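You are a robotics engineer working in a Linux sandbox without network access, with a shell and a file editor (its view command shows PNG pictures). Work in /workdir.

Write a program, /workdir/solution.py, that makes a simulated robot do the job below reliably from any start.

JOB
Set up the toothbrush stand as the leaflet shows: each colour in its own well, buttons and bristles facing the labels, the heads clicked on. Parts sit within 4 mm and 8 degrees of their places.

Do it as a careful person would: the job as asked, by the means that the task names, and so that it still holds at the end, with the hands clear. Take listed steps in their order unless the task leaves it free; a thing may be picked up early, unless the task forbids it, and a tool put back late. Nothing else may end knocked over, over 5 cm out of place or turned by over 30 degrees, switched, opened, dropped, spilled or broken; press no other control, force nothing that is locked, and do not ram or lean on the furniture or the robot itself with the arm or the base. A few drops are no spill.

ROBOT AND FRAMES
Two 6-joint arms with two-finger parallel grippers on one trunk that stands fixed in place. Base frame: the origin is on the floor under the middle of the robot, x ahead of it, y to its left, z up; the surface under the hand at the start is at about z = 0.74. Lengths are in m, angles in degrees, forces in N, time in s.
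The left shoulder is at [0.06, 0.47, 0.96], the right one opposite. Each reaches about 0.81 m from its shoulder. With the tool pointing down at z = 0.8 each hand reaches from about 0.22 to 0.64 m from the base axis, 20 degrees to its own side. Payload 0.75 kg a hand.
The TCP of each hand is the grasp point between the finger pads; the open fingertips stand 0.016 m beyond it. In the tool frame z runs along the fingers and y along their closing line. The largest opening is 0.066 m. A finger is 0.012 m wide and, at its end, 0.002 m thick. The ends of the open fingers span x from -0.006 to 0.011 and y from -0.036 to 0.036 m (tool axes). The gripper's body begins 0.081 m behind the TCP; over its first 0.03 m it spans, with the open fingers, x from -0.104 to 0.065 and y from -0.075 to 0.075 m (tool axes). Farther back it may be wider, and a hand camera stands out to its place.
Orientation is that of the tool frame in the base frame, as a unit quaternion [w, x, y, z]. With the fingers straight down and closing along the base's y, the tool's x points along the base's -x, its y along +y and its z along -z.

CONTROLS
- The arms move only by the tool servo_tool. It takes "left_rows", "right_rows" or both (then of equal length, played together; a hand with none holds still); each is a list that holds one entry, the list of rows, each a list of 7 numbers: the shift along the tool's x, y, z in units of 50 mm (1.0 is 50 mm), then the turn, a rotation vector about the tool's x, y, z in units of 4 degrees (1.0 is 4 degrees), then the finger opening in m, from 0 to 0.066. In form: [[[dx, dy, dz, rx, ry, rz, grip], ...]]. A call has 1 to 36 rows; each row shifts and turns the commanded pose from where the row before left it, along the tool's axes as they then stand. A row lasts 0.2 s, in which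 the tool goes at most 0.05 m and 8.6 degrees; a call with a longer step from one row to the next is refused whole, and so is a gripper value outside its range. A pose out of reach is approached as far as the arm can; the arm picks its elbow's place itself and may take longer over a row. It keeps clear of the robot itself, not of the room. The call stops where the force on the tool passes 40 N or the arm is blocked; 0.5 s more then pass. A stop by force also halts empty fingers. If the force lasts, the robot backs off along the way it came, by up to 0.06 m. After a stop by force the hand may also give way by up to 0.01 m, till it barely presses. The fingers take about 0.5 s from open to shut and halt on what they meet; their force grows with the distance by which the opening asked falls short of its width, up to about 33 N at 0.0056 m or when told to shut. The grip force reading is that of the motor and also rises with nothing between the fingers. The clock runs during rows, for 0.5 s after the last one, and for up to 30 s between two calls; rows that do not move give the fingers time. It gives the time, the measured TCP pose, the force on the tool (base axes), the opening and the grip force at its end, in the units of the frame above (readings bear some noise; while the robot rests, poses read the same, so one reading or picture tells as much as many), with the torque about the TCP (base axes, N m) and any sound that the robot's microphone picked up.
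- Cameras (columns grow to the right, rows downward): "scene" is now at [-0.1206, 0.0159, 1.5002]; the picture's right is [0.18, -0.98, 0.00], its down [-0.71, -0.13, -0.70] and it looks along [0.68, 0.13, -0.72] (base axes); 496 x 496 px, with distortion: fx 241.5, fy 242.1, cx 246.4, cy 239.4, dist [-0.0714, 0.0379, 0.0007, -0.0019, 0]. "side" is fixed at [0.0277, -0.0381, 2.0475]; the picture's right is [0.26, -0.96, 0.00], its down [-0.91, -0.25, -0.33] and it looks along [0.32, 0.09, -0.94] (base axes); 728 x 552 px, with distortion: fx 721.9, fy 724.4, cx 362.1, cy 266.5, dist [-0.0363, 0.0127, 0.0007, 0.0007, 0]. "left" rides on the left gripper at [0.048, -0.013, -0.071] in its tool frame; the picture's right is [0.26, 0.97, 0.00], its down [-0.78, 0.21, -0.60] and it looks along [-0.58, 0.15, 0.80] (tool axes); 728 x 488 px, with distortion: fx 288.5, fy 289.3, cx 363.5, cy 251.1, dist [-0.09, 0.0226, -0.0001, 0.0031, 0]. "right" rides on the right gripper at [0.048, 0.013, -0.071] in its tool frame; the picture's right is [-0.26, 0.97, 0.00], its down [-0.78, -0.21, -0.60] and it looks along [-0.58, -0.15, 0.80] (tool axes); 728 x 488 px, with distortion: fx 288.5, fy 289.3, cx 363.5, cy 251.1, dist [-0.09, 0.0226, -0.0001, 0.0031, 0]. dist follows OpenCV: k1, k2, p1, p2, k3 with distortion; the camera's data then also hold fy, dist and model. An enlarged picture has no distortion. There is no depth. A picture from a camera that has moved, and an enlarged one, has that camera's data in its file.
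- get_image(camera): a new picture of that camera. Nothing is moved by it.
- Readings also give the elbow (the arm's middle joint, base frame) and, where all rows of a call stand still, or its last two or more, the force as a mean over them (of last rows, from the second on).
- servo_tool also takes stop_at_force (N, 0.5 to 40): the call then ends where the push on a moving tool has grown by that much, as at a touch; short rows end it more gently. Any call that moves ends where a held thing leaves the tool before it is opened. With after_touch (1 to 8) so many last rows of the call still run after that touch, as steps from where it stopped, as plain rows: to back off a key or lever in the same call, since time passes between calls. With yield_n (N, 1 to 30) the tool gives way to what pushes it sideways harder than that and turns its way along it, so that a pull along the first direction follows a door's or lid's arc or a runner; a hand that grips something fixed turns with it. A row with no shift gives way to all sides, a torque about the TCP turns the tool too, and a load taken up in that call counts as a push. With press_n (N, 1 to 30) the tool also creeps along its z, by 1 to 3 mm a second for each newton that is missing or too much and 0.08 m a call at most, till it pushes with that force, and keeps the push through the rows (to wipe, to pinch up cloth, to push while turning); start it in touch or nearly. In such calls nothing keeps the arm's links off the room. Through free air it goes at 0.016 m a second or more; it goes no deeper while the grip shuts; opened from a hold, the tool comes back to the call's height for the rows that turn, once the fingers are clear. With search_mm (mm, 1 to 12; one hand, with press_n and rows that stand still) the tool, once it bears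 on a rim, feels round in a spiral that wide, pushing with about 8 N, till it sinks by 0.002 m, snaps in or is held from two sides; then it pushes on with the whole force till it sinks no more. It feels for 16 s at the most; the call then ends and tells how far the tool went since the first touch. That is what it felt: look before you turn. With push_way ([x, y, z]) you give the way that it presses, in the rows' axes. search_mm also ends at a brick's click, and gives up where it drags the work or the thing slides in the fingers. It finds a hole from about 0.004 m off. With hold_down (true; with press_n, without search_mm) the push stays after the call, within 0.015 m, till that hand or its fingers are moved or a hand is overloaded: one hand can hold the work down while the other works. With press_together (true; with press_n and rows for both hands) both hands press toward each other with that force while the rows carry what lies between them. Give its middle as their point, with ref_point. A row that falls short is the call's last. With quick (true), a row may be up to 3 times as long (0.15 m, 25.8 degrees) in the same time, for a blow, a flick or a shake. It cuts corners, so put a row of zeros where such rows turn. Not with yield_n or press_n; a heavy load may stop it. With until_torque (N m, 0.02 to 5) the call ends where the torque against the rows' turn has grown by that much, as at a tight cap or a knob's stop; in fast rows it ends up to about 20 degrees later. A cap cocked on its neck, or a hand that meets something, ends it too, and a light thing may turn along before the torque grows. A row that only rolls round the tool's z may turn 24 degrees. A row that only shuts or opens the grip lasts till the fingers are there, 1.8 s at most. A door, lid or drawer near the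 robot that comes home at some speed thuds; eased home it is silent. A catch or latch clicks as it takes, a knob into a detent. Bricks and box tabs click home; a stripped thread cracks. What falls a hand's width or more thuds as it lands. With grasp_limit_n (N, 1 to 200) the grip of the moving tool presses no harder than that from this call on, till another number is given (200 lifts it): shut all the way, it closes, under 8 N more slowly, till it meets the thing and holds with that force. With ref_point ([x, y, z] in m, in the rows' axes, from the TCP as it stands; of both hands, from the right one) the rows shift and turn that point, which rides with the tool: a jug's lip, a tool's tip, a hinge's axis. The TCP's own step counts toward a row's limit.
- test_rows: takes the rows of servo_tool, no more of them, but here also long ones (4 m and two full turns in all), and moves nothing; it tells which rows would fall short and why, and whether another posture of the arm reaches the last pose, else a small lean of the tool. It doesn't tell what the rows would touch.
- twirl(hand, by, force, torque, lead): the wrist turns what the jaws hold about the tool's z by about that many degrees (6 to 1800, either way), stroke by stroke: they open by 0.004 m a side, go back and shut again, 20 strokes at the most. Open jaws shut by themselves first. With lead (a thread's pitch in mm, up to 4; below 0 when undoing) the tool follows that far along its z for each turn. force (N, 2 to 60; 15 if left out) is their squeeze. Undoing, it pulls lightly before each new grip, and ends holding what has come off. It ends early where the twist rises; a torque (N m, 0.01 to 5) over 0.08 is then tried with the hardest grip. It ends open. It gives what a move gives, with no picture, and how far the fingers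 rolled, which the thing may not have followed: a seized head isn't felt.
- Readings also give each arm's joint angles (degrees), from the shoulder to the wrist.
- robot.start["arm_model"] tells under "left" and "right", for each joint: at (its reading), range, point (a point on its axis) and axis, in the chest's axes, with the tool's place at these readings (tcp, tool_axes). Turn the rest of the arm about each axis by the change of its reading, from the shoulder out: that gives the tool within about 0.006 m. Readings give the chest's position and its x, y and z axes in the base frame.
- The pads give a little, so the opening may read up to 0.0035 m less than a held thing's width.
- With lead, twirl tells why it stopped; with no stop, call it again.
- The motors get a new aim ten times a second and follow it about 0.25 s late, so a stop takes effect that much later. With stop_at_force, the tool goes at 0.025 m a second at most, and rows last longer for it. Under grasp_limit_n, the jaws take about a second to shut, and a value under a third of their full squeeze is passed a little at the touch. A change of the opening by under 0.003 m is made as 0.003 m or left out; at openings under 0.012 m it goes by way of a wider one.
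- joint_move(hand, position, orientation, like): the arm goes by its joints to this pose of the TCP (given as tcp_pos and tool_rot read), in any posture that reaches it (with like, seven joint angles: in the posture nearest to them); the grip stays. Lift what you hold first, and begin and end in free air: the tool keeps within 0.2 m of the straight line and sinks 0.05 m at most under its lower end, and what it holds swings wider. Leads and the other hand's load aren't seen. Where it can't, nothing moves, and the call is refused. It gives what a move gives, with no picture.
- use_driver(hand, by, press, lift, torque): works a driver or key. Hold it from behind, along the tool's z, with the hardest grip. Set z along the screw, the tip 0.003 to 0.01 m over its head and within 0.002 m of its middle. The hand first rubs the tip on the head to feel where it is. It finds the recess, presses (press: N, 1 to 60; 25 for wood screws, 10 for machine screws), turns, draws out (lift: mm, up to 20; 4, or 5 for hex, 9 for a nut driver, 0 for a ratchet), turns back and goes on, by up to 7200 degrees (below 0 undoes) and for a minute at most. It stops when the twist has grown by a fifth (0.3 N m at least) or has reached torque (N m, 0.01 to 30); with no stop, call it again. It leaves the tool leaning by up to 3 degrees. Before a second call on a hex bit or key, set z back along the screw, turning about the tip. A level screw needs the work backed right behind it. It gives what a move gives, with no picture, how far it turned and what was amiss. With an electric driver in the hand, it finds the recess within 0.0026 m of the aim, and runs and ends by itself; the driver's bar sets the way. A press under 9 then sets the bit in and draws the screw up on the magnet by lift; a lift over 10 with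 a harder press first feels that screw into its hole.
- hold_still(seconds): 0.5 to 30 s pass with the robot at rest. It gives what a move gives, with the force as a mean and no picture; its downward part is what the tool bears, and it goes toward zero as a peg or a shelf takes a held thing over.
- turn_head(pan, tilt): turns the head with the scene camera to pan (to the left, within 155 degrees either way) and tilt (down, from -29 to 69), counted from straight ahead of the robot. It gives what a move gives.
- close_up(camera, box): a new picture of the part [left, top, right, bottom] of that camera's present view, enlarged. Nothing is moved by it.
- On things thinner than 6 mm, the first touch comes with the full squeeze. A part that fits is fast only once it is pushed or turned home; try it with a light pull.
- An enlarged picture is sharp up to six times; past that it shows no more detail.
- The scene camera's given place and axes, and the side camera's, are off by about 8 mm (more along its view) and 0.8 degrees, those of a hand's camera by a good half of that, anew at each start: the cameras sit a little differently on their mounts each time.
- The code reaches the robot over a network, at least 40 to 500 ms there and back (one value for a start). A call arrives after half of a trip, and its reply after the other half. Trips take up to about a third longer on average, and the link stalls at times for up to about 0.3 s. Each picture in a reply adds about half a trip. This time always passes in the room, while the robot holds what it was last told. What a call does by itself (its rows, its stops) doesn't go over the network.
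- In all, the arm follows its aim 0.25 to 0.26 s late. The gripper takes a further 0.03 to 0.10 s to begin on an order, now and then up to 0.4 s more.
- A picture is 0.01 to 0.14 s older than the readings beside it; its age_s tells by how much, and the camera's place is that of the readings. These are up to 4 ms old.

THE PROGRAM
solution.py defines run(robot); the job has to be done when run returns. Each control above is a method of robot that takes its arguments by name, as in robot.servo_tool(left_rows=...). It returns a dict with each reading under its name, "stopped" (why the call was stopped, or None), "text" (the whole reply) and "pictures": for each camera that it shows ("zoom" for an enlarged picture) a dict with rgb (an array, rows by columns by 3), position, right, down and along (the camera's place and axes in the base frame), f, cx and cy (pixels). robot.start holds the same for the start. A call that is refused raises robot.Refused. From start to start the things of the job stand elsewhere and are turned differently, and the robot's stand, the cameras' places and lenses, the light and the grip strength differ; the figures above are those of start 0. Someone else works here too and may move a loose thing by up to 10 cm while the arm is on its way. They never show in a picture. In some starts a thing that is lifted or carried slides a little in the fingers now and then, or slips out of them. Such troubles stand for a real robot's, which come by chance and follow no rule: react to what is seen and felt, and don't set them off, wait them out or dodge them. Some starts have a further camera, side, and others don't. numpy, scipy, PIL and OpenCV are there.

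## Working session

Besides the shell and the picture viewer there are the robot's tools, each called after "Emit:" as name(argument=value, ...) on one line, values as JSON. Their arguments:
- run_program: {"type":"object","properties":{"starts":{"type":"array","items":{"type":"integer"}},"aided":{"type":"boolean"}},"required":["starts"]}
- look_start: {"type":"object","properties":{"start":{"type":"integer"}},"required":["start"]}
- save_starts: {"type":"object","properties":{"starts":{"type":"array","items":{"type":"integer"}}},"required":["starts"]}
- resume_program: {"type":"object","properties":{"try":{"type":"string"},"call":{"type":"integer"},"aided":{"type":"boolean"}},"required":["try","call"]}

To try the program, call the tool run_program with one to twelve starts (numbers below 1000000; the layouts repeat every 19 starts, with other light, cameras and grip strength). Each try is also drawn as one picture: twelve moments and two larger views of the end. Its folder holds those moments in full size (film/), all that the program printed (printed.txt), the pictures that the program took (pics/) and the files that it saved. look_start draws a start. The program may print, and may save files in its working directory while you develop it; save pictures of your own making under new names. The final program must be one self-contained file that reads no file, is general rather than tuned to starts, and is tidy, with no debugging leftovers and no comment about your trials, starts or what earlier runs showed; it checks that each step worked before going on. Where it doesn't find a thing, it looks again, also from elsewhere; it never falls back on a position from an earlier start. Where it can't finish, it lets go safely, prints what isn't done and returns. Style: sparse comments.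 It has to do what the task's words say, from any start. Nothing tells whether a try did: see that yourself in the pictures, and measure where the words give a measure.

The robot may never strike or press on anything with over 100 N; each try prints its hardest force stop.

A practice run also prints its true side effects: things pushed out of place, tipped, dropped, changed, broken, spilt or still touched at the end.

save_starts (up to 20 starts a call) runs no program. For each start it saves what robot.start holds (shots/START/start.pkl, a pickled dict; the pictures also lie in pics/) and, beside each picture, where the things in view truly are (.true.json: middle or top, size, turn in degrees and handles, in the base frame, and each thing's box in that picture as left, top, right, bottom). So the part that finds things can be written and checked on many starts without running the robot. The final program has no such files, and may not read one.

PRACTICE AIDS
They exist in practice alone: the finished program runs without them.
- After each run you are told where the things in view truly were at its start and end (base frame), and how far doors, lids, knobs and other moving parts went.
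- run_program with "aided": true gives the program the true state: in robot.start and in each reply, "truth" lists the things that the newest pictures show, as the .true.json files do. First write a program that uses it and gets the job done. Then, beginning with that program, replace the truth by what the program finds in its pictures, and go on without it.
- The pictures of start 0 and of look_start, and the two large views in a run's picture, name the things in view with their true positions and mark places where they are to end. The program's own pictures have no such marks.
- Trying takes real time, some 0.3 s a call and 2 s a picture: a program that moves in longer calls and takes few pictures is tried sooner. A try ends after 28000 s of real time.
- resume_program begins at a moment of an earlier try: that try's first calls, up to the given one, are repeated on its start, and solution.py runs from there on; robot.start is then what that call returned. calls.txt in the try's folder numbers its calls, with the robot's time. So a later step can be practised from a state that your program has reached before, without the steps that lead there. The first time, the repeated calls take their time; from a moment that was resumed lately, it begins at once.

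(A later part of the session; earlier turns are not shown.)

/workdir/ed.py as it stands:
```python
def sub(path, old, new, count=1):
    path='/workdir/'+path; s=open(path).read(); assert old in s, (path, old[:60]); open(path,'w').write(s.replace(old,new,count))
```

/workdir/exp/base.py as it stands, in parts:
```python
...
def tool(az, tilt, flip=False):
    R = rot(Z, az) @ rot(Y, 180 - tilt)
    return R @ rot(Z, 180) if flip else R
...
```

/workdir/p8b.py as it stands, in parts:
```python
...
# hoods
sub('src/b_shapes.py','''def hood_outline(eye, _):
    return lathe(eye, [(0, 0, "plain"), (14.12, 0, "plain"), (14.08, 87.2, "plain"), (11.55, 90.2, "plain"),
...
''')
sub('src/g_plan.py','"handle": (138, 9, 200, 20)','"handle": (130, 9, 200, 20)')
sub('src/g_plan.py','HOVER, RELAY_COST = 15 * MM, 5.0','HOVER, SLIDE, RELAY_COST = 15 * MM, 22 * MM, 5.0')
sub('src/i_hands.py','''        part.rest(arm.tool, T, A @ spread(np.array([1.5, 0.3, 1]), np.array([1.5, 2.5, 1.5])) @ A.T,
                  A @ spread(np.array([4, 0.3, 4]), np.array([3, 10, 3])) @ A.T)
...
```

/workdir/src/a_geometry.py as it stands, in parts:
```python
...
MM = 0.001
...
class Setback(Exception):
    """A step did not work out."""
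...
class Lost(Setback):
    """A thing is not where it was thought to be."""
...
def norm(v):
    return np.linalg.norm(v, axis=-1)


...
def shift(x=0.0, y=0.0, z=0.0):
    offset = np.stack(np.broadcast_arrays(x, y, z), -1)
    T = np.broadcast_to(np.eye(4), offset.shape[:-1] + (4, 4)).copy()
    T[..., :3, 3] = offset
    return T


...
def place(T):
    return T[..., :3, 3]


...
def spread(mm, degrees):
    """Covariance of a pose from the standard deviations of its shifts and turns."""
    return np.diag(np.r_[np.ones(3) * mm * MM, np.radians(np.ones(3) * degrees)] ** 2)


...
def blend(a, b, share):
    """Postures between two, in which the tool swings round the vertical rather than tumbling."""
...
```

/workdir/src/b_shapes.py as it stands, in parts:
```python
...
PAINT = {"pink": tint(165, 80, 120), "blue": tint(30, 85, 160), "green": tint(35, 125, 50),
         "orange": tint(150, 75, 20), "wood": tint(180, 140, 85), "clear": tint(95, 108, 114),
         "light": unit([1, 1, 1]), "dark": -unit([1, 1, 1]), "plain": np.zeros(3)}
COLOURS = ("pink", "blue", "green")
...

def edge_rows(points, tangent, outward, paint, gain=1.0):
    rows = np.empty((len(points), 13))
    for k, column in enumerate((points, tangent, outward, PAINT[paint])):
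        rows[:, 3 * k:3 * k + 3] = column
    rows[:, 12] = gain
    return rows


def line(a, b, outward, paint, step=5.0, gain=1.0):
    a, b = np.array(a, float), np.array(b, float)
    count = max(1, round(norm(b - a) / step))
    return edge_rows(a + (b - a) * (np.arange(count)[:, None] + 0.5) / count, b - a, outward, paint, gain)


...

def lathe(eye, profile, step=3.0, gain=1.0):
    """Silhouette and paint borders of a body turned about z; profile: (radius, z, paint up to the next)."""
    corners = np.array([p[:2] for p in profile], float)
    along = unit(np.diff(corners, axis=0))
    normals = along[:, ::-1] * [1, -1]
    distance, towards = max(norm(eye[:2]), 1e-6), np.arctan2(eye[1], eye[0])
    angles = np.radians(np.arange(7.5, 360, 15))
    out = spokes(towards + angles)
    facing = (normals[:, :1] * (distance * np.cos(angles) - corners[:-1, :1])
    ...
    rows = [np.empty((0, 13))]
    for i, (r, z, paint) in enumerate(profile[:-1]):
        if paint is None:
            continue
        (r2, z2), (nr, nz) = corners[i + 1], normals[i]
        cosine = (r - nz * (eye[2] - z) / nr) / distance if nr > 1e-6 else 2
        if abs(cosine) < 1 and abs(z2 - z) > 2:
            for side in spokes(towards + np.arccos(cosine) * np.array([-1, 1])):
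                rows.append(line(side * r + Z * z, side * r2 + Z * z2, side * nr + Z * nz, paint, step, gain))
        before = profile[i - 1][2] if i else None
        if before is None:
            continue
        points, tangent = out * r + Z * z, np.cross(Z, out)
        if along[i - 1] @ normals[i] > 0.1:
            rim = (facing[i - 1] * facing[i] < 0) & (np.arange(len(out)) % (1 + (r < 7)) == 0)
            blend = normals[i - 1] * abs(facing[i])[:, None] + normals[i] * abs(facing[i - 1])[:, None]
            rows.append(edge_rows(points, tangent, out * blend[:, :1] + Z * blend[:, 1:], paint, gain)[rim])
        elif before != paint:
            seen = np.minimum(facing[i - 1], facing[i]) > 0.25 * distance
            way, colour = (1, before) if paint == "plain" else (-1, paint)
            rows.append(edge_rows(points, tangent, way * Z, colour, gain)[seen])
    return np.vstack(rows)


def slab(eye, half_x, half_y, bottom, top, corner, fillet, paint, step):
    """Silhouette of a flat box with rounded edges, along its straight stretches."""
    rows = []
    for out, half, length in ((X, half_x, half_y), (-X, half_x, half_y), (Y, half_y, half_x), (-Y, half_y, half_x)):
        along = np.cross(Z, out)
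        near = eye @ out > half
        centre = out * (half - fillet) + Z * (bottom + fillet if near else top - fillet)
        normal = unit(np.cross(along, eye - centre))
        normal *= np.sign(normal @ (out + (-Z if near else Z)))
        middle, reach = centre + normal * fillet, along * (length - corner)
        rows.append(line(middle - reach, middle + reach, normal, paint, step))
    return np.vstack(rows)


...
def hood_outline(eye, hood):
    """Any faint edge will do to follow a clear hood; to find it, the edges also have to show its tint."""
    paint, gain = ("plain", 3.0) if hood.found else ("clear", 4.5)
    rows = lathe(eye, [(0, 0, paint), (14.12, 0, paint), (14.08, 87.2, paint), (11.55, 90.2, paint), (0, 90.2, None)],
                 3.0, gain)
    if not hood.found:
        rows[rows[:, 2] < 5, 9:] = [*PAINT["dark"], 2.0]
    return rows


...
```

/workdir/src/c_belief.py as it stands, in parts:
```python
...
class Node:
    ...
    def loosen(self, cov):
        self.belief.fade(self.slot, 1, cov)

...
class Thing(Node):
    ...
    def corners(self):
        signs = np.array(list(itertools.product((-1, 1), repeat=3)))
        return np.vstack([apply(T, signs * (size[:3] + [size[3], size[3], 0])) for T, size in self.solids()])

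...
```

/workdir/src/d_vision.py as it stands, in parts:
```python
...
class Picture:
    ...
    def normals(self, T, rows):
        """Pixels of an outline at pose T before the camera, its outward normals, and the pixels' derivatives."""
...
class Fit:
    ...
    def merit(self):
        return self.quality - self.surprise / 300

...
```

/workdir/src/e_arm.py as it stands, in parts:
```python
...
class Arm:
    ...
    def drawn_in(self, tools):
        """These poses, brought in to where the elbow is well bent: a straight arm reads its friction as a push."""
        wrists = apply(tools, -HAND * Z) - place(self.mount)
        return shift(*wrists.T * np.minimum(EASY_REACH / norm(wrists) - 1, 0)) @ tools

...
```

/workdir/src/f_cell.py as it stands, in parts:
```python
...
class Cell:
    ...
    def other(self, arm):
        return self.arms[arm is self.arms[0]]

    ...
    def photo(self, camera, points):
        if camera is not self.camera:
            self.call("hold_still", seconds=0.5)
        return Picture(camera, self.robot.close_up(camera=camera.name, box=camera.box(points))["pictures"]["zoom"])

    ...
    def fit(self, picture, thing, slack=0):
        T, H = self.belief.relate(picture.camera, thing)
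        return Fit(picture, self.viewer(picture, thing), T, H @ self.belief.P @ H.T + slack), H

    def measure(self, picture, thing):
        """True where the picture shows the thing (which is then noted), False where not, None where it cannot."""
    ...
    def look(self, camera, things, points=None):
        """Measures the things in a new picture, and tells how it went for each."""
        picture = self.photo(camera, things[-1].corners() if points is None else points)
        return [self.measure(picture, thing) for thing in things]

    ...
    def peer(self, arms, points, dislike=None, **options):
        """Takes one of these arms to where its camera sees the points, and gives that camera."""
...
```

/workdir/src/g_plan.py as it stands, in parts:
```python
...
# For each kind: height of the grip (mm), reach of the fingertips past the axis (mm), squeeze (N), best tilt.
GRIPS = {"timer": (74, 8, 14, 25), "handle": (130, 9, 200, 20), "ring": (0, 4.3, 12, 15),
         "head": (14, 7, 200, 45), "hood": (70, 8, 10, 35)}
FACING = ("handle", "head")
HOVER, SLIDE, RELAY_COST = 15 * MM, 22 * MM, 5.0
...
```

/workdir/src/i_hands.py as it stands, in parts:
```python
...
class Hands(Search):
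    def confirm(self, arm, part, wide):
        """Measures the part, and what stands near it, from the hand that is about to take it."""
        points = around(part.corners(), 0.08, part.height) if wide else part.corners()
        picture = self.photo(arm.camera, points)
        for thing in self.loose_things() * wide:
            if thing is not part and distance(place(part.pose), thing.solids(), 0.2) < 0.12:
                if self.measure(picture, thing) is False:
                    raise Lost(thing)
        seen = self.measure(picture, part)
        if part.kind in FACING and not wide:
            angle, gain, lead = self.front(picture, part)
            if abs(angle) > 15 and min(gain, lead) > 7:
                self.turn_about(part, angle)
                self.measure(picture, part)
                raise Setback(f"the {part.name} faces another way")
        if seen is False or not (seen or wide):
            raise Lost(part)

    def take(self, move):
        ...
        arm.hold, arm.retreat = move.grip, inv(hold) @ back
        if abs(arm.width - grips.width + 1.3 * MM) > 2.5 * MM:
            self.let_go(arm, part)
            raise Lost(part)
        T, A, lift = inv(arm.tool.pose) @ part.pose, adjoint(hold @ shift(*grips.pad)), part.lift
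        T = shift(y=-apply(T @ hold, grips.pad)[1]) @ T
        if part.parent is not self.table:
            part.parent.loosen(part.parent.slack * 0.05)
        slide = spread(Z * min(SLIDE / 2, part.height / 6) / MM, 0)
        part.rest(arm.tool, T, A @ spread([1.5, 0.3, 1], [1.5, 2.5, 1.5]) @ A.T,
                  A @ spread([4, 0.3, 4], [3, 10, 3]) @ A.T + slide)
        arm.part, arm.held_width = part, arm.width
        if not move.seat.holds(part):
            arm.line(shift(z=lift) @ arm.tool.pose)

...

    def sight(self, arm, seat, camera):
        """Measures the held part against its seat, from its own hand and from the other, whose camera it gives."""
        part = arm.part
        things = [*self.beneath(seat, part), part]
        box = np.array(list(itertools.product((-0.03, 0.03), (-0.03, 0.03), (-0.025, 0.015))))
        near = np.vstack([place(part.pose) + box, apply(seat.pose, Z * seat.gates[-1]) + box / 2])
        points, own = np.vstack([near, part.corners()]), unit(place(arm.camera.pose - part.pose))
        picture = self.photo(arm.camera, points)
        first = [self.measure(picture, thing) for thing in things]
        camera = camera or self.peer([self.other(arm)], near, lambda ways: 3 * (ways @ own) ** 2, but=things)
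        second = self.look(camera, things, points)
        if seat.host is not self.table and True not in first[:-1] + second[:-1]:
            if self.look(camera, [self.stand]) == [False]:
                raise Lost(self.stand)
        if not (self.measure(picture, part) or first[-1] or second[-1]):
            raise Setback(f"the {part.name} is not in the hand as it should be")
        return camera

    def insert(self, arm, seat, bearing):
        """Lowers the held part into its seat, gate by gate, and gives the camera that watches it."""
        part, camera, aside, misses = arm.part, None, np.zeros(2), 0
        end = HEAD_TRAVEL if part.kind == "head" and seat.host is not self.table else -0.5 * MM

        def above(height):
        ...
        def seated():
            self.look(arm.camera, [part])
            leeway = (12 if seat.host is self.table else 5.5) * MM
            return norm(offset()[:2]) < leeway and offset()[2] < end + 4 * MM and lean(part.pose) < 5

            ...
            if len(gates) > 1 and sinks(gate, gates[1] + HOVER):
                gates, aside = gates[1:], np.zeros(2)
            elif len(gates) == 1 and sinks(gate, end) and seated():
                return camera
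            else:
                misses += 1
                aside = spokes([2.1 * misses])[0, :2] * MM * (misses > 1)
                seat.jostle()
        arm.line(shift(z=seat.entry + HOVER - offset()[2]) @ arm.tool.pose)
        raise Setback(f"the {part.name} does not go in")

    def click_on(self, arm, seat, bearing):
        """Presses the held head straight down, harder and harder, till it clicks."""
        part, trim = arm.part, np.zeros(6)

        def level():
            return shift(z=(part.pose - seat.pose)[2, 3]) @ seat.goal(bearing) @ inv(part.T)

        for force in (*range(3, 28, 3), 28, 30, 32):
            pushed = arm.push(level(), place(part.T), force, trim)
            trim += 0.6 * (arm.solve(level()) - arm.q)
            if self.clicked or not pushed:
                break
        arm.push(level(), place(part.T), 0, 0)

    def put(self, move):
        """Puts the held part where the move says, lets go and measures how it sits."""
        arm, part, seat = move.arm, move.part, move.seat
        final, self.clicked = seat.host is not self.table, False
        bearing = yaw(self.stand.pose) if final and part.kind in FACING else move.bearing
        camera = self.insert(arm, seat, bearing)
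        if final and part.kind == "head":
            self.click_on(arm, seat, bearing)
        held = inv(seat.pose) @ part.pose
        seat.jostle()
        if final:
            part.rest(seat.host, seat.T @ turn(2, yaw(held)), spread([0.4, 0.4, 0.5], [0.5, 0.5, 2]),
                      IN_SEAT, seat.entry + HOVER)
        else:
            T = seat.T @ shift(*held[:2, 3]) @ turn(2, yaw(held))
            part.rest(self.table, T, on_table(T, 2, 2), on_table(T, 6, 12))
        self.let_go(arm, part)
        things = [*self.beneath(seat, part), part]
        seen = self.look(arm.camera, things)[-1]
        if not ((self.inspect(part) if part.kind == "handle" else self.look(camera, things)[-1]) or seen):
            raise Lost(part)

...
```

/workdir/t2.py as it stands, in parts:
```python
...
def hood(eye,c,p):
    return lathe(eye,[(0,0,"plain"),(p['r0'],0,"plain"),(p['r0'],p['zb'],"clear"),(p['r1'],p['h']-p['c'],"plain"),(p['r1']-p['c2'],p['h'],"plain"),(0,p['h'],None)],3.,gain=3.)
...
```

```bash
cd /workdir && cat > p8c.py <<'E'
from ed import sub
sub('src/b_shapes.py','''    paint, gain = ("plain", 3.0) if hood.found else ("clear", 4.5)
    rows = lathe(eye, [(0, 0, paint), (14.12, 0, paint), (14.08, 87.2, paint), (11.55, 90.2, paint), (0, 90.2, None)],
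                 3.0, gain)
    if not hood.found:
        rows[rows[:, 2] < 5, 9:] = [*PAINT["dark"], 2.0]
    return rows
''','''    band, wall = ("faint", "plain") if hood.found else ("dark", "clear")
    rows = lathe(eye, [(0, 0, band), (14.12, 0, band), (14.12, 7, wall), (14.08, 87.2, wall), (11.55, 90.2, wall),
                       (0, 90.2, None)], 3.0)
    rows[:, 12] = 3.0 if hood.found else np.where(rows[:, 2] < 6.5, 2.0, 4.5)
    return rows
''')
sub('src/b_shapes.py','"plain": np.zeros(3)}','"plain": np.zeros(3), "faint": np.zeros(3)}')
sub('src/b_shapes.py','''def edge_rows(points, tangent, outward, paint, gain=1.0):
    rows = np.empty((len(points), 13))
    for k, column in enumerate((points, tangent, outward, PAINT[paint])):
        rows[:, 3 * k:3 * k + 3] = column
    rows[:, 12] = gain
    return rows


def line(a, b, outward, paint, step=5.0, gain=1.0):''','''def edge_rows(points, tangent, outward, paint):
    rows = np.ones((len(points), 13))
    for k, column in enumerate((points, tangent, outward, PAINT[paint])):
        rows[:, 3 * k:3 * k + 3] = column
    return rows


def line(a, b, outward, paint, step=5.0):''')
sub('src/b_shapes.py','b - a, outward, paint, gain)','b - a, outward, paint)')
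sub('src/b_shapes.py','def lathe(eye, profile, step=3.0, gain=1.0):','def lathe(eye, profile, step):')
sub('src/b_shapes.py','paint, step, gain))','paint, step))')
sub('src/b_shapes.py','''            blend = normals[i - 1] * abs(facing[i])[:, None] + normals[i] * abs(facing[i - 1])[:, None]
            rows.append(edge_rows(points, tangent, out * blend[:, :1] + Z * blend[:, 1:], paint, gain)[rim])''','''            mixed = normals[i - 1] * abs(facing[i])[:, None] + normals[i] * abs(facing[i - 1])[:, None]
            rows.append(edge_rows(points, tangent, out * mixed[:, :1] + Z * mixed[:, 1:], paint)[rim])''')
sub('src/b_shapes.py','way * Z, colour, gain)','way * Z, colour)')
sub('src/g_plan.py','"timer": (74, 8, 14, 25)','"timer": (56, 8, 14, 25)')
sub('src/g_plan.py','"hood": (70, 8, 10, 35)','"hood": (61, 8, 10, 35)')
sub('src/i_hands.py','''        slide = spread(Z * min(SLIDE / 2, part.height / 6) / MM, 0)
''','')
sub('src/i_hands.py',''' @ A.T + slide)''',''' @ A.T)''')
sub('src/i_hands.py','''    def sight(self, arm, seat, camera):''','''    def track(self, part, pictures):
        """Notes how far the held part has slid along its length, if these pictures show that it has."""
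        start, merits = part.T, {}
        for slide in np.arange(-24, 33, 4) * MM:
            if abs(slide) < part.height / 2:
                part.T = start @ shift(z=-slide)
                fits = [self.fit(picture, part, 0.03 * part.slack)[0] for picture in pictures]
                merits[slide] = sum(fit.merit() for fit in fits if len(fit.rows) >= 20) + 0.1 * (slide == 0)
        slide = max(merits, key=merits.get)
        part.T = start @ shift(z=-slide)
        part.loosen(0.2 * part.slack * (slide != 0))

    def sight(self, arm, seat, camera):''')
sub('src/i_hands.py','''        picture = self.photo(arm.camera, points)
        first = [self.measure(picture, thing) for thing in things]
        camera = camera or self.peer([self.other(arm)], near, lambda ways: 3 * (ways @ own) ** 2, but=things)
        second = self.look(camera, things, points)
        if seat.host is not self.table and True not in first[:-1] + second[:-1]:
            if self.look(camera, [self.stand]) == [False]:
                raise Lost(self.stand)
        if not (self.measure(picture, part) or first[-1] or second[-1]):
            raise Setback(f"the {part.name} is not in the hand as it should be")
        return camera
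''','''        camera = camera or self.peer([self.other(arm)], near, lambda ways: 3 * (ways @ own) ** 2, but=things)
        pictures = [self.photo(arm.camera, points), self.photo(camera, points)]
        self.track(part, pictures)
        seen = [[self.measure(picture, thing) for thing in things] for picture in pictures]
        hosts = seen[0][:-1] + seen[1][:-1]
        if seat.host is not self.table and True not in hosts:
            if self.look(camera, [self.stand]) == [False]:
                raise Lost(self.stand)
            if seat.host in self.handles and False in hosts and self.look(camera, [seat.host]) == [False]:
                raise Lost(seat.host)
        if not (self.measure(pictures[0], part) or seen[0][-1] or seen[1][-1] or seat.host is self.table):
            raise Setback(f"the {part.name} is not in the hand as it should be")
        return camera
''')
sub('src/i_hands.py','''            self.look(arm.camera, [part])
        while''','''            picture = self.photo(arm.camera, np.vstack([part.corners(), part.corners() - SLIDE * Z]))
            self.track(part, [picture])
            self.measure(picture, part)
        while''')
sub('src/i_hands.py','''        arm.line(shift(z=seat.entry + HOVER - offset()[2]) @ arm.tool.pose)
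        raise Setback(f"the {part.name} does not go in")
''','''        raise Setback(f"the {part.name} does not go in")
''')
sub('src/i_hands.py','''        camera = self.insert(arm, seat, bearing)
''','''        try:
            camera = self.insert(arm, seat, bearing)
        except Setback:
            offset = place(part.pose - seat.pose)
            if arm.part is part and norm(offset[:2]) < 0.02:
                arm.line(arm.drawn_in(shift(z=max(seat.entry + HOVER + SLIDE - offset[2], 0)) @ arm.tool.pose))
            raise
''')
sub('src/i_hands.py','''            if self.clicked or not pushed:
''','''            if self.clicked or not pushed or (part.pose - seat.pose)[2, 3] < -8 * MM:
''')
E
python3 p8c.py && grep -n "lathe(" src/b_shapes.py | wc -l && sed -n '/def insert/,/def click_on/p' src/i_hands.py; sed -i 's/^V=.*/V={"new":(plain,plain)}/' hf.py; OMP_NUM_THREADS=1 python3 hf.py
```

```text
7
    def insert(self, arm, seat, bearing):
        """Lowers the held part into its seat, gate by gate, and gives the camera that watches it."""
        part, camera, aside, misses = arm.part, None, np.zeros(2), 0
        end = HEAD_TRAVEL if part.kind == "head" and seat.host is not self.table else -0.5 * MM

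        def above(height):
            return shift(*aside, height) @ seat.goal(bearing) @ inv(part.T)

        def offset():
            return place(part.pose - seat.pose)

        def sinks(gate, floor):
            if offset()[2] > gate - 3 * MM and norm(offset()[:2] - aside) > 2 * MM:
                return False
            start = max(offset()[2], floor + MM)
            for height in np.linspace(start, floor, 2 + int((start - floor) / 0.02))[1:]:
                arm.line(above(height), 0.008)
                if offset()[2] > height + 3 * MM:
                    arm.line(above(height - 4 * MM), 0.008)
                if offset()[2] > max(height + 4 * MM, gate - 4 * MM):
                    return False
            return True

        def seated():
            self.look(arm.camera, [part])
            leeway = (12 if seat.host is self.table else 5.5) * MM
            return norm(offset()[:2]) < leeway and offset()[2] < end + 4 * MM and lean(part.pose) < 5

        if seat.holds(part) and sinks(seat.entry, min(end, offset()[2])) and seated():
            return self.camera
        gates, high = list(seat.gates), arm.solve(above(seat.entry + HOVER + SLIDE))
        if norm(offset()[:2]) > 0.02 and reachable(high) and self.room(arm, high, self.solids([part])) > 5 * MM:
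            self.travel(arm, high)
            picture = self.photo(arm.camera, np.vstack([part.corners(), part.corners() - SLIDE * Z]))
            self.track(part, [picture])
            self.measure(picture, part)
        while misses < 5:
            gate = gates[0]
            if offset()[2] < gate + 8 * MM and norm(offset()[:2]) < 0.02:
                arm.line(shift(z=gate + HOVER - offset()[2]) @ arm.tool.pose)
            if gate == seat.entry:
                self.travel(arm, arm.solve(above(gate + HOVER)))
                arm.claims = arm.solve(np.array([above(0), above(0) @ arm.retreat]))
            part.jostle()
            camera = self.sight(arm, seat, camera)
            arm.glide(above(gate + 10 * MM))
            arm.creep(above(gate + np.linspace(10, 3, 4) * MM), True)
            arm.settle(above(gate + 3 * MM), place(part.T), 0.8 * MM, 2.5 * MM)
            arm.creep(above(np.arange(gate + 3 * MM, max(gate - 6 * MM, end), -2 * MM)), False)
            if len(gates) > 1 and sinks(gate, gates[1] + HOVER):
                gates, aside = gates[1:], np.zeros(2)
            elif len(gates) == 1 and sinks(gate, end) and seated():
                return camera
            else:
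                misses += 1
                aside = spokes([2.1 * misses])[0, :2] * MM * (misses > 1)
                seat.jostle()
        raise Setback(f"the {part.name} does not go in")

    def click_on(self, arm, seat, bearing):Traceback (most recent call last):
  File "/workdir/hf.py", line 26, in <module>
    c.find(h,ps); e.append(f'{min(norm((place(h.pose)-t)[:2]) for t in tp)*1e3:3.0f}' if h.found else '  -')
    ~~~~~~^^^^^^
  File "<string>", line 1482, in find
  File "/workdir/hf.py", line 13, in scan
    OUTLINES['hood']=CUR[0]; r=_scan(s,p,t); OUTLINES['hood']=CUR[1]; SC.append(r); return r
                               ~~~~~^^^^^^^
  File "<string>", line 1461, in scan
  File "<string>", line 1382, in bearings
AttributeError: 'Thing' object has no attribute 'fallen'
```

```bash
cd /workdir; ls; wc -l src/*; cat build.sh; cat dev.py
```

```text
__pycache__
build.sh
c1.py
c2.py
c3.py
cal.pkl
cr.py
crop.py
d1.py
d2.py
d3.py
d4.py
dev.py
drop.py
dry.py
ed.py
exp
fg.py
fing.pkl
fitsio.py
g1.py
gates.py
hd.py
hf.py
k1.py
k2.py
k3.py
k4.py
k5.py
k6.py
lb.py
ly.py
m1.py
m2.py
m2b.py
m3.py
m4.py
m5.py
m6.py
mont.py
off.py
p8a.py
p8b.py
p8c.py
pics
plot.py
rect.py
runs
seq.py
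shots
sl.py
slides.py
solution.py
src
src_ctx4
src_ctx5
src_ctx6
src_ctx7
st.py
start0
summ.py
sv.py
sv2.py
sv3.py
t1.py
t10.py
t11.py
t2.py
t3.py
t4.py
t5.py
t6.py
t7.py
t8.py
t9.py
tm.py
tune.py
  190 src/a_geometry.py
  199 src/b_shapes.py
  165 src/c_belief.py
  172 src/d_vision.py
  208 src/e_arm.py
  234 src/f_cell.py
  165 src/g_plan.py
  324 src/h_search.py
  212 src/i_hands.py
  167 src/j_job.py
 2036 total
#!/bin/sh
cd /workdir && cat src/[a-z]_*.py "$@" > solution.py && python3 -m py_compile solution.py && wc -l solution.py

# ================================================================ development only
import pickle, time, traceback, builtins
np.set_printoptions(precision=1, suppress=True, linewidth=200)
LOGFILE = open('log.txt', 'w') if 'OFFLINE' not in globals() else None
def say(*a):
    builtins.print(*a, file=LOGFILE, flush=True)
def print(*a):
    builtins.print(*a)
    if LOGFILE: say(*a)
SHOTS = []
def overlay(picture):
    if not hasattr(picture, 'draw'):
        picture.draw = np.clip(picture.image * 1.25, 0, 255).astype(np.uint8); picture.lines = 0
    return picture.draw
FITS = []; LAST = []
_fit = Cell.fit
def dev_fit(self, picture, thing, slack=0):
    fit, H = _fit(self, picture, thing, slack); LAST.append(fit); return fit, H
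Cell.fit = dev_fit
_tell = Fit.tell
def dev_tell(self, belief, H): self.told = True; LAST.append(self); _tell(self, belief, H)
Fit.tell = dev_tell
def draw(cell, picture, thing, fit, k):
    if hasattr(fit, 'miss') and LOGFILE:
        im = overlay(picture); uv = picture.pixels(apply(fit.T, fit.rows[:, :3]))
        for p, m in zip(uv, fit.miss): cv2.circle(im, tuple(int(v) for v in p * 8), 11, (0, 255, 0) if abs(m) < 1.2 else (255, 0, 0), -1, cv2.LINE_AA, 3)
        picture.lines += 1
        cv2.putText(im, f'{picture.file} {picture.camera.name} {thing.name} q{fit.quality:.2f} n{len(fit.rows)} s{fit.surprise:.0f} k{k}', (3, 16 + 14 * picture.lines), 0, .5, (255, 255, 0), 1)
        cv2.imwrite(f'o{picture.file:03d}.jpg', im[..., ::-1], [cv2.IMWRITE_JPEG_QUALITY, 80])
def err(cell, thing):
    e = true_error(cell, thing); return '' if e is None else f' true{e}'
_measure = Cell.measure
def dev_measure(self, picture, thing):
    LAST.clear(); before = thing.pose; r = _measure(self, picture, thing); k = ([i for i, f in enumerate(LAST) if hasattr(f, 'told')] + [0])[0]; fit = LAST[k]
    draw(self, picture, thing, fit, k)
    if len(fit.rows) >= 14:
        say(f"    m {picture.file} {picture.camera.name} {thing.name}: { {True: '', False: 'NO ', None: 'UNSURE '}[r]}q{fit.quality:.2f} s{fit.surprise:.0f} n{len(fit.rows)}" + f" LOOSE{k}" * (k > 0) + f" d{norm((thing.pose - before)[:3, 3]) * 1e3:.1f}" + err(self, thing))
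    return r
Cell.measure = dev_measure
_find = Search.find
def dev_find(self, thing, pictures):
    LAST.clear(); t0 = time.process_time(); _find(self, thing, pictures)
    if thing.found: draw(self, LAST[-1].picture, thing, LAST[-1], 9)
    say(f'    f {pictures[0].file} {pictures[0].camera.name} {thing.name}:', f'q{LAST[-1].quality:.2f} n{len(LAST[-1].rows)} at {thing.pose[:3, 3] * 1e3} lean {lean(thing.pose):.0f}' + err(self, thing) if thing.found else 'missing', f'{time.process_time() - t0:.0f}s')
Search.find = dev_find
_front = Search.front
def dev_front(self, picture, part):
    r = _front(self, picture, part); say('    front', picture.file, part.name, np.array(r)); return r
Search.front = dev_front
_lose = Search.lose
def dev_lose(self, thing):
    print('  LOSE', thing.name, 'call', self.robot.n, 'pic', self.robot.photos - 1); _lose(self, thing)
Search.lose = dev_lose
def dev6(T):
    v = log(T); return np.r_[v[:3] * 1e3, np.degrees(v[3:])]
def traced(cls, name):
    inner = getattr(cls, name)
    def f(self, *a, **k):
        r = inner(self, *a, **k); cell = self.cell; seat = getattr(cell, 'aiming', None)
        if seat is not None and self.part is not None:
            d = dev6(inv(seat[0].goal(seat[1])) @ self.part.pose)
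            say('      ', name, d.round(1), *([a[2], np.array(cell.robot.last[self.side + '_force']), a[3]] if name == 'push' else []))
        return r
    setattr(cls, name, f)
for _n in ('line', 'settle', 'push', 'creep'): traced(Arm, _n)
TRACE = []
_lead = Arm.lead
def dev_lead(self, q):
    self.want = q; return _lead(self, q)
Arm.lead = dev_lead
_drive = Arm.drive
def dev_drive(self, control, **k):
    import sys; q0 = self.q
    try: return _drive(self, control, **k)
    finally:
        f = sys._getframe(1); names = []
        while f and len(names) < 5: names.append(f.f_code.co_name); f = f.f_back
        r = self.cell.robot
        TRACE.append(dict(n=r.n, t=r.time, side=self.side, control=control, by=names, q0=q0, q=self.q, aim=self.aim, want=getattr(self, 'want', None), way=self.way.copy(), learnt=self.learnt.copy(), force=r.last.get(self.side + '_force'), width=self.width, part=self.part and self.part.name))
Arm.drive = dev_drive
_insert = Hands.insert
def dev_insert(self, arm, seat, T):
    self.aiming = seat, T; return _insert(self, arm, seat, T)
Hands.insert = dev_insert
_take = Hands.take
def dev_take(self, move):
    self.aiming = None; say(f'TAKE {move.part.name} {move.arm.side} tilt {TILTS[move.grip[0]]} cost {move.cost:.1f} call {self.robot.n} t {self.robot.time:.0f}', 'RELAY' * (move.seat.host is self.table)); _take(self, move); say('    width', move.arm.width)
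Hands.take = dev_take
_put = Hands.put
def dev_put(self, move):
    _put(self, move); part = move.part; self.aiming = None
    say('  PUT', part.name, dev6(inv(move.seat.goal(move.bearing)) @ part.pose), f'askew {wrap(yaw(part.pose) - yaw(self.stand.pose)):.1f}' * (part.kind in FACING), err(self, part), 'click' * (part.kind == 'head' and self.clicked))
Hands.put = dev_put
_advance = Job.advance
def dev_advance(self):
    checkpoint(self); _advance(self)
Job.advance = dev_advance
class Saver(pickle.Pickler):
    def reducer_override(self, obj):
        if type(obj).__name__ in globals() and type(obj) is globals()[type(obj).__name__] and not isinstance(obj, Rotation):
            return getattr, (Maker, type(obj).__name__), obj.__dict__
        return NotImplemented
    def persistent_id(self, obj): return 'maker' if obj is Maker else None
class _Maker:
    def __getattr__(self, name): return object.__new__(globals()[name])
Maker = _Maker()
class Loader(pickle.Unpickler):
    def persistent_load(self, pid): return Maker
def checkpoint(cell):
    if not LOGFILE: return
    robot, cell.robot, cell.aiming = cell.robot, None, None
    try:
        with open(f'state{robot.n:04d}.pkl', 'wb') as f: Saver(f).dump((cell, robot.truth, robot.n))
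    except Exception as e: print('checkpoint failed', e)
    finally: cell.robot = robot
def restore(path, robot):
    cell, truth, n = Loader(open(path, 'rb')).load(); cell.robot = robot; robot.n = n; robot.truth = truth; cell.rise = lambda: None; return cell
class Spy:
    def __init__(s, robot): s._r = robot; s.start = robot.start; s.Refused = robot.Refused; s.n = s.photos = 0; s.truth = robot.start.get('truth', []); s.time = 0
    def __getattr__(s, name):
        def f(**kw):
            try: r = getattr(s._r, name)(**kw)
            except s.Refused as e: say('  REFUSED', s.n, name, str(e)[:200]); raise
            s.n += 1; s.photos += name == 'close_up'; s.last = r; s.time = r.get('time_s', s.time)
            if r.get('truth'): s.truth = r['truth']
            if r.get('stopped'): print('  STOP', s.n, r['stopped'][:150])
            odd = [l for l in r['text'].split('\n') if not l.startswith(('left', 'right', 'chest', 'head', 'time_s', 'stopped', 'stops so far'))]
            if odd and (name != 'close_up' or 'heard' in r['text']): say('  TEXT', s.n, [l[:160] for l in odd])
            return r
        return f
_photo = Cell.photo
def dev_photo(self, camera, points):
    p = _photo(self, camera, points); p.file = self.robot.photos - 1; return p
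Cell.photo = dev_photo
TRUE_NAME = dict(stand='toothbrush stand', leaflet='toothbrush stand leaflet', block='peg block', timer='sand timer', head='brush head', hood='brush hood', handle='%s brush handle', ring='%s ring')
def true_poses(truth, thing):
    name = TRUE_NAME[thing.kind] % thing.colour if thing.colour else TRUE_NAME[thing.kind]
    return [shift(*t['centre'][:2], t['foot_top_z'][0]) @ turn(2, t['yaw']) @ shift(y=.001 * (thing.kind == 'head')) for t in truth if t['name'] == name]
def true_error(cell, thing):
    c = true_poses(cell.robot.truth, thing)
    if not c: return None
    T = min(c, key=lambda T: norm(T[:3, 3] - thing.pose[:3, 3]))
    return np.r_[(thing.pose[:3, 3] - T[:3, 3]) * 1e3, wrap(yaw(thing.pose) - yaw(T)) * (thing.kind in ('stand', 'block', 'head', 'handle'))].round(1)
def seed(cell, truth):
    for thing in cell.things:
        c = true_poses(truth, thing); k = [t for t in cell.things if t.name == thing.name].index(thing)
        if k < len(c):
            thing.rest(cell.table, c[k], spread(np.array([3, 3, .2]), np.array([.05, .05, 1.5])), on_table(c[k], 6, 12)); thing.faced = True
        else: print('not in truth', thing.name)
def sd(cell, a, b):
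    T, H = cell.belief.relate(a, b); s = np.sqrt(np.diag(H @ cell.belief.P @ H.T)); return np.r_[s[:3] * 1e3, np.degrees(s[3:])]
def run(robot):
    cell = restore(RESUME, Spy(robot)) if 'RESUME' in globals() else Job(Spy(robot)); t0 = time.time()
    try:
        if 'experiment' in globals(): experiment(cell)
        else: cell.work(); cell.finish()
    except Exception: print(traceback.format_exc()[-1500:])
    finally: pickle.dump(TRACE, open('trace.pkl', 'wb')); print('real', round(time.time() - t0), 'cpu', round(time.process_time()), 'calls', cell.robot.n, 'pics', cell.robot.photos, 'sim', round(cell.robot.time))
```

```bash
cd /workdir; cat src/j_job.py
```

```text
# ---------------------------------------------------------------- the job

PATIENCE = 30


class Job(Hands):
    def __init__(self, robot):
        super().__init__(robot)
        self.stages, self.errand, self.cleared = [], None, set()

    def rise(self):
        for arm in self.arms:
            up = shift(z=max(1.12 - arm.tool.pose[2, 3], 0)) @ arm.tool.pose
            arm.line(shift(*place(arm.mount - up) * [0.15, 0.15, 0]) @ up, 0.03)

    def survey(self):
        """Finds the things, calibrates the arms and lays out the seats in the leaflet's order."""
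        self.withdraw()
        if not self.leaflet.found:
            self.find(self.leaflet, [self.photo(self.camera, around([(0.19, -0.4), (0.9, 0.6)], 0, 0.19))])
        self.need([self.stand])
        for arm in self.arms:
            if not arm.calibrated:
                self.calibrate(arm)
        self.seek(self.things)
        wells = max(itertools.permutations(range(3)), key=lambda order: self.labels[order, range(3)].sum())
        self.stages = [
            [Seat([self.timer], self.stand, (WELLS[3], WELL_Y, TIMER_FLOOR), STAND_TOP - TIMER_FLOOR)],
            [Seat([handle], self.stand, (WELLS[well], WELL_Y, WELL_FLOOR), STAND_TOP - WELL_FLOOR)
             for handle, well in zip(self.handles, wells)],
            [Seat([ring], handle, (0, 0, SHOULDER), SHAFT_TIP - SHOULDER, COLLAR - SHOULDER)
             for ring, handle in zip(self.rings, self.handles)],
            [Seat(self.heads, handle, (0, 0, HEAD_SEAT), SHAFT_TIP - HEAD_SEAT) for handle in self.handles],
            [Seat(self.hoods, handle, (0, 0, SHOULDER), HEAD_SEAT + HEIGHT["head"] + 1 - SHOULDER, HEIGHT["ring"])
             for handle in self.handles],
        ]

    def seats(self):
        return [seat for stage in self.stages for seat in stage]

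    def need(self, things):
        """Makes sure that one of these things is known."""
        if not any(thing.found for thing in things):
            for thing in things:
                thing.fallen = True
                self.wonder(thing)
            self.seek(things)
        if not any(thing.found for thing in things):
            raise Missing(f"no {things[0].name} was found")
        return [thing for thing in things if thing.found]

    def judge(self, seat, part):
        """Counts the seat as filled if the part sits right in it, or if nothing more can be done about it."""
        offset = inv(seat.T) @ part.T
        askew = abs(wrap(yaw(part.pose) - yaw(self.stand.pose))) if part.kind in FACING else 0
        seat.good = norm(offset[:2, 3]) < 3.5 * MM and abs(offset[2, 3]) < 2.5 * MM and lean(offset) < 5 and askew < 5
        part.slack = SEATED if seat.good else IN_SEAT
        part.tries += not seat.good
        seat.part = part if seat.good or part.tries > 2 or (part.kind == "head" and self.clicked) else None

    def make_way(self):
        """A move that brings a part out from behind the stand before the handles wall it in, if one is needed."""
        full = [solid for seat in self.stages[1]
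                for solid in seat.solids() + self.hoods[0].solids(seat.pose @ shift(z=SHOULDER * MM))]
        for part in self.rings + self.hoods:
            if part.found and part not in self.cleared:
                now, later = (source_of(self, part, self.solids([part, *self.handles]) + more).cheapest()
                              for more in ([], full))
                if later > max(now + 5, 12):
                    seat = next(seat for seat in self.seats() if part in seat.parts)
                    return part, seat, True, full
                self.cleared.add(part)
        return None

    def unblock(self, part):
        """A move that takes away the nearest neighbour of a part that cannot be gripped."""
        self.verify(part)
        others = [other for other in self.parts if other is not part and other in self.loose_things()]
        for other in sorted(others, key=lambda other: norm(place(other.pose - part.pose)))[:2]:
            seat = next(seat for seat in self.seats() if other in seat.parts)
            if norm(place(other.pose - part.pose)) < 0.15 and np.isfinite(plan_move(self, other, seat, True).cost):
                return other, seat, True, ()
        raise Setback(f"the {part.name} cannot be gripped")

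    def next_move(self):
        """Plans the next move in the leaflet's order."""
        if len(self.free_arms()) < 2:
            return plan_move(self, *self.errand)
        seats = next([seat for seat in stage if not seat.part] for stage in self.stages
                     if not all(seat.part for seat in stage))
        self.errand = self.make_way() if seats == self.stages[1] else None
        if self.errand:
            self.cleared.add(self.errand[0])
            return plan_move(self, *self.errand)
        begun = [(seat, [part]) for seat in seats for part in seat.parts if part.found and part.parent is seat.host]
        seat, parts = begun[0] if begun else (next_seat(self, seats), None)
        parts = parts or self.need([part for part in seat.parts if part.parent in (self.table, self.block)])
        for part in parts:
            if not part.faced:
                self.face(part)
                self.withdraw()
        move = min((plan_move(self, part, seat) for part in parts), key=lambda option: option.cost)
        self.errand = (move.part, seat, False, ()) if np.isfinite(move.cost) else self.unblock(move.part)
        return move if np.isfinite(move.cost) else plan_move(self, *self.errand)

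    def advance(self):
        self.withdraw()
        self.patrol()
        self.seek([thing for thing in self.things if thing.strayed and self.doubt[thing].max() > 1])
        self.need([self.stand])
        move = self.next_move()
        arm, part, seat = move.arm, move.part, move.seat
        if not np.isfinite(move.cost):
            raise Setback(f"there is no way to move the {part.name}")
        hold = Grips(part).poses[move.grip]
        try:
            if arm.part is None:
                tool = part.pose @ hold
                self.take(move)
            tool = seat.goal(move.bearing) @ hold
            self.put(move)
        except Lost as lost:
            if lost.thing is not part or not self.fell_in(part, seat):
                raise
        except Setback:
            self.shunned.append((arm, tool))
            raise
        if seat.host is not self.table:
            self.judge(seat, part)
        if part.kind == "ring" and seat.part and seat.host.yaw_doubt() > 2.5:
            self.inspect(seat.host)
            self.judge(self.stages[1][self.handles.index(seat.host)], seat.host)

    def work(self):
        self.rise()
        setbacks = 0
        while setbacks < PATIENCE and not (self.stages and all(seat.part for seat in self.seats())):
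            try:
                self.advance() if self.stages else self.survey()
            except (Setback, self.robot.Refused) as trouble:
                print("Setback:", trouble)
                setbacks += PATIENCE / 3 if isinstance(trouble, Missing) else 1
                if isinstance(trouble, Lost):
                    self.lose(trouble.thing)

    def finish(self):
        """Leaves both hands empty and clear, and tells what is not done."""
        for arm in self.arms:
            if arm.part is not None:
                arm.line(shift(z=min(TABLE + HOVER - arm.part.corners()[:, 2].min(), 0)) @ arm.tool.pose, stop_at_force=8)
                self.let_go(arm, arm.part)
        try:
            self.withdraw()
        except Setback:
            self.rise()
        left = [f"{seat.parts[0].name} on the {seat.host.name}" for seat in self.seats() if not seat.good]
        print("Not done: " + ", ".join(left) if left else "Done." if self.stages else "Not done: anything.")


def run(robot):
    job = Job(robot)
    try:
        job.work()
    finally:
        job.finish()
```

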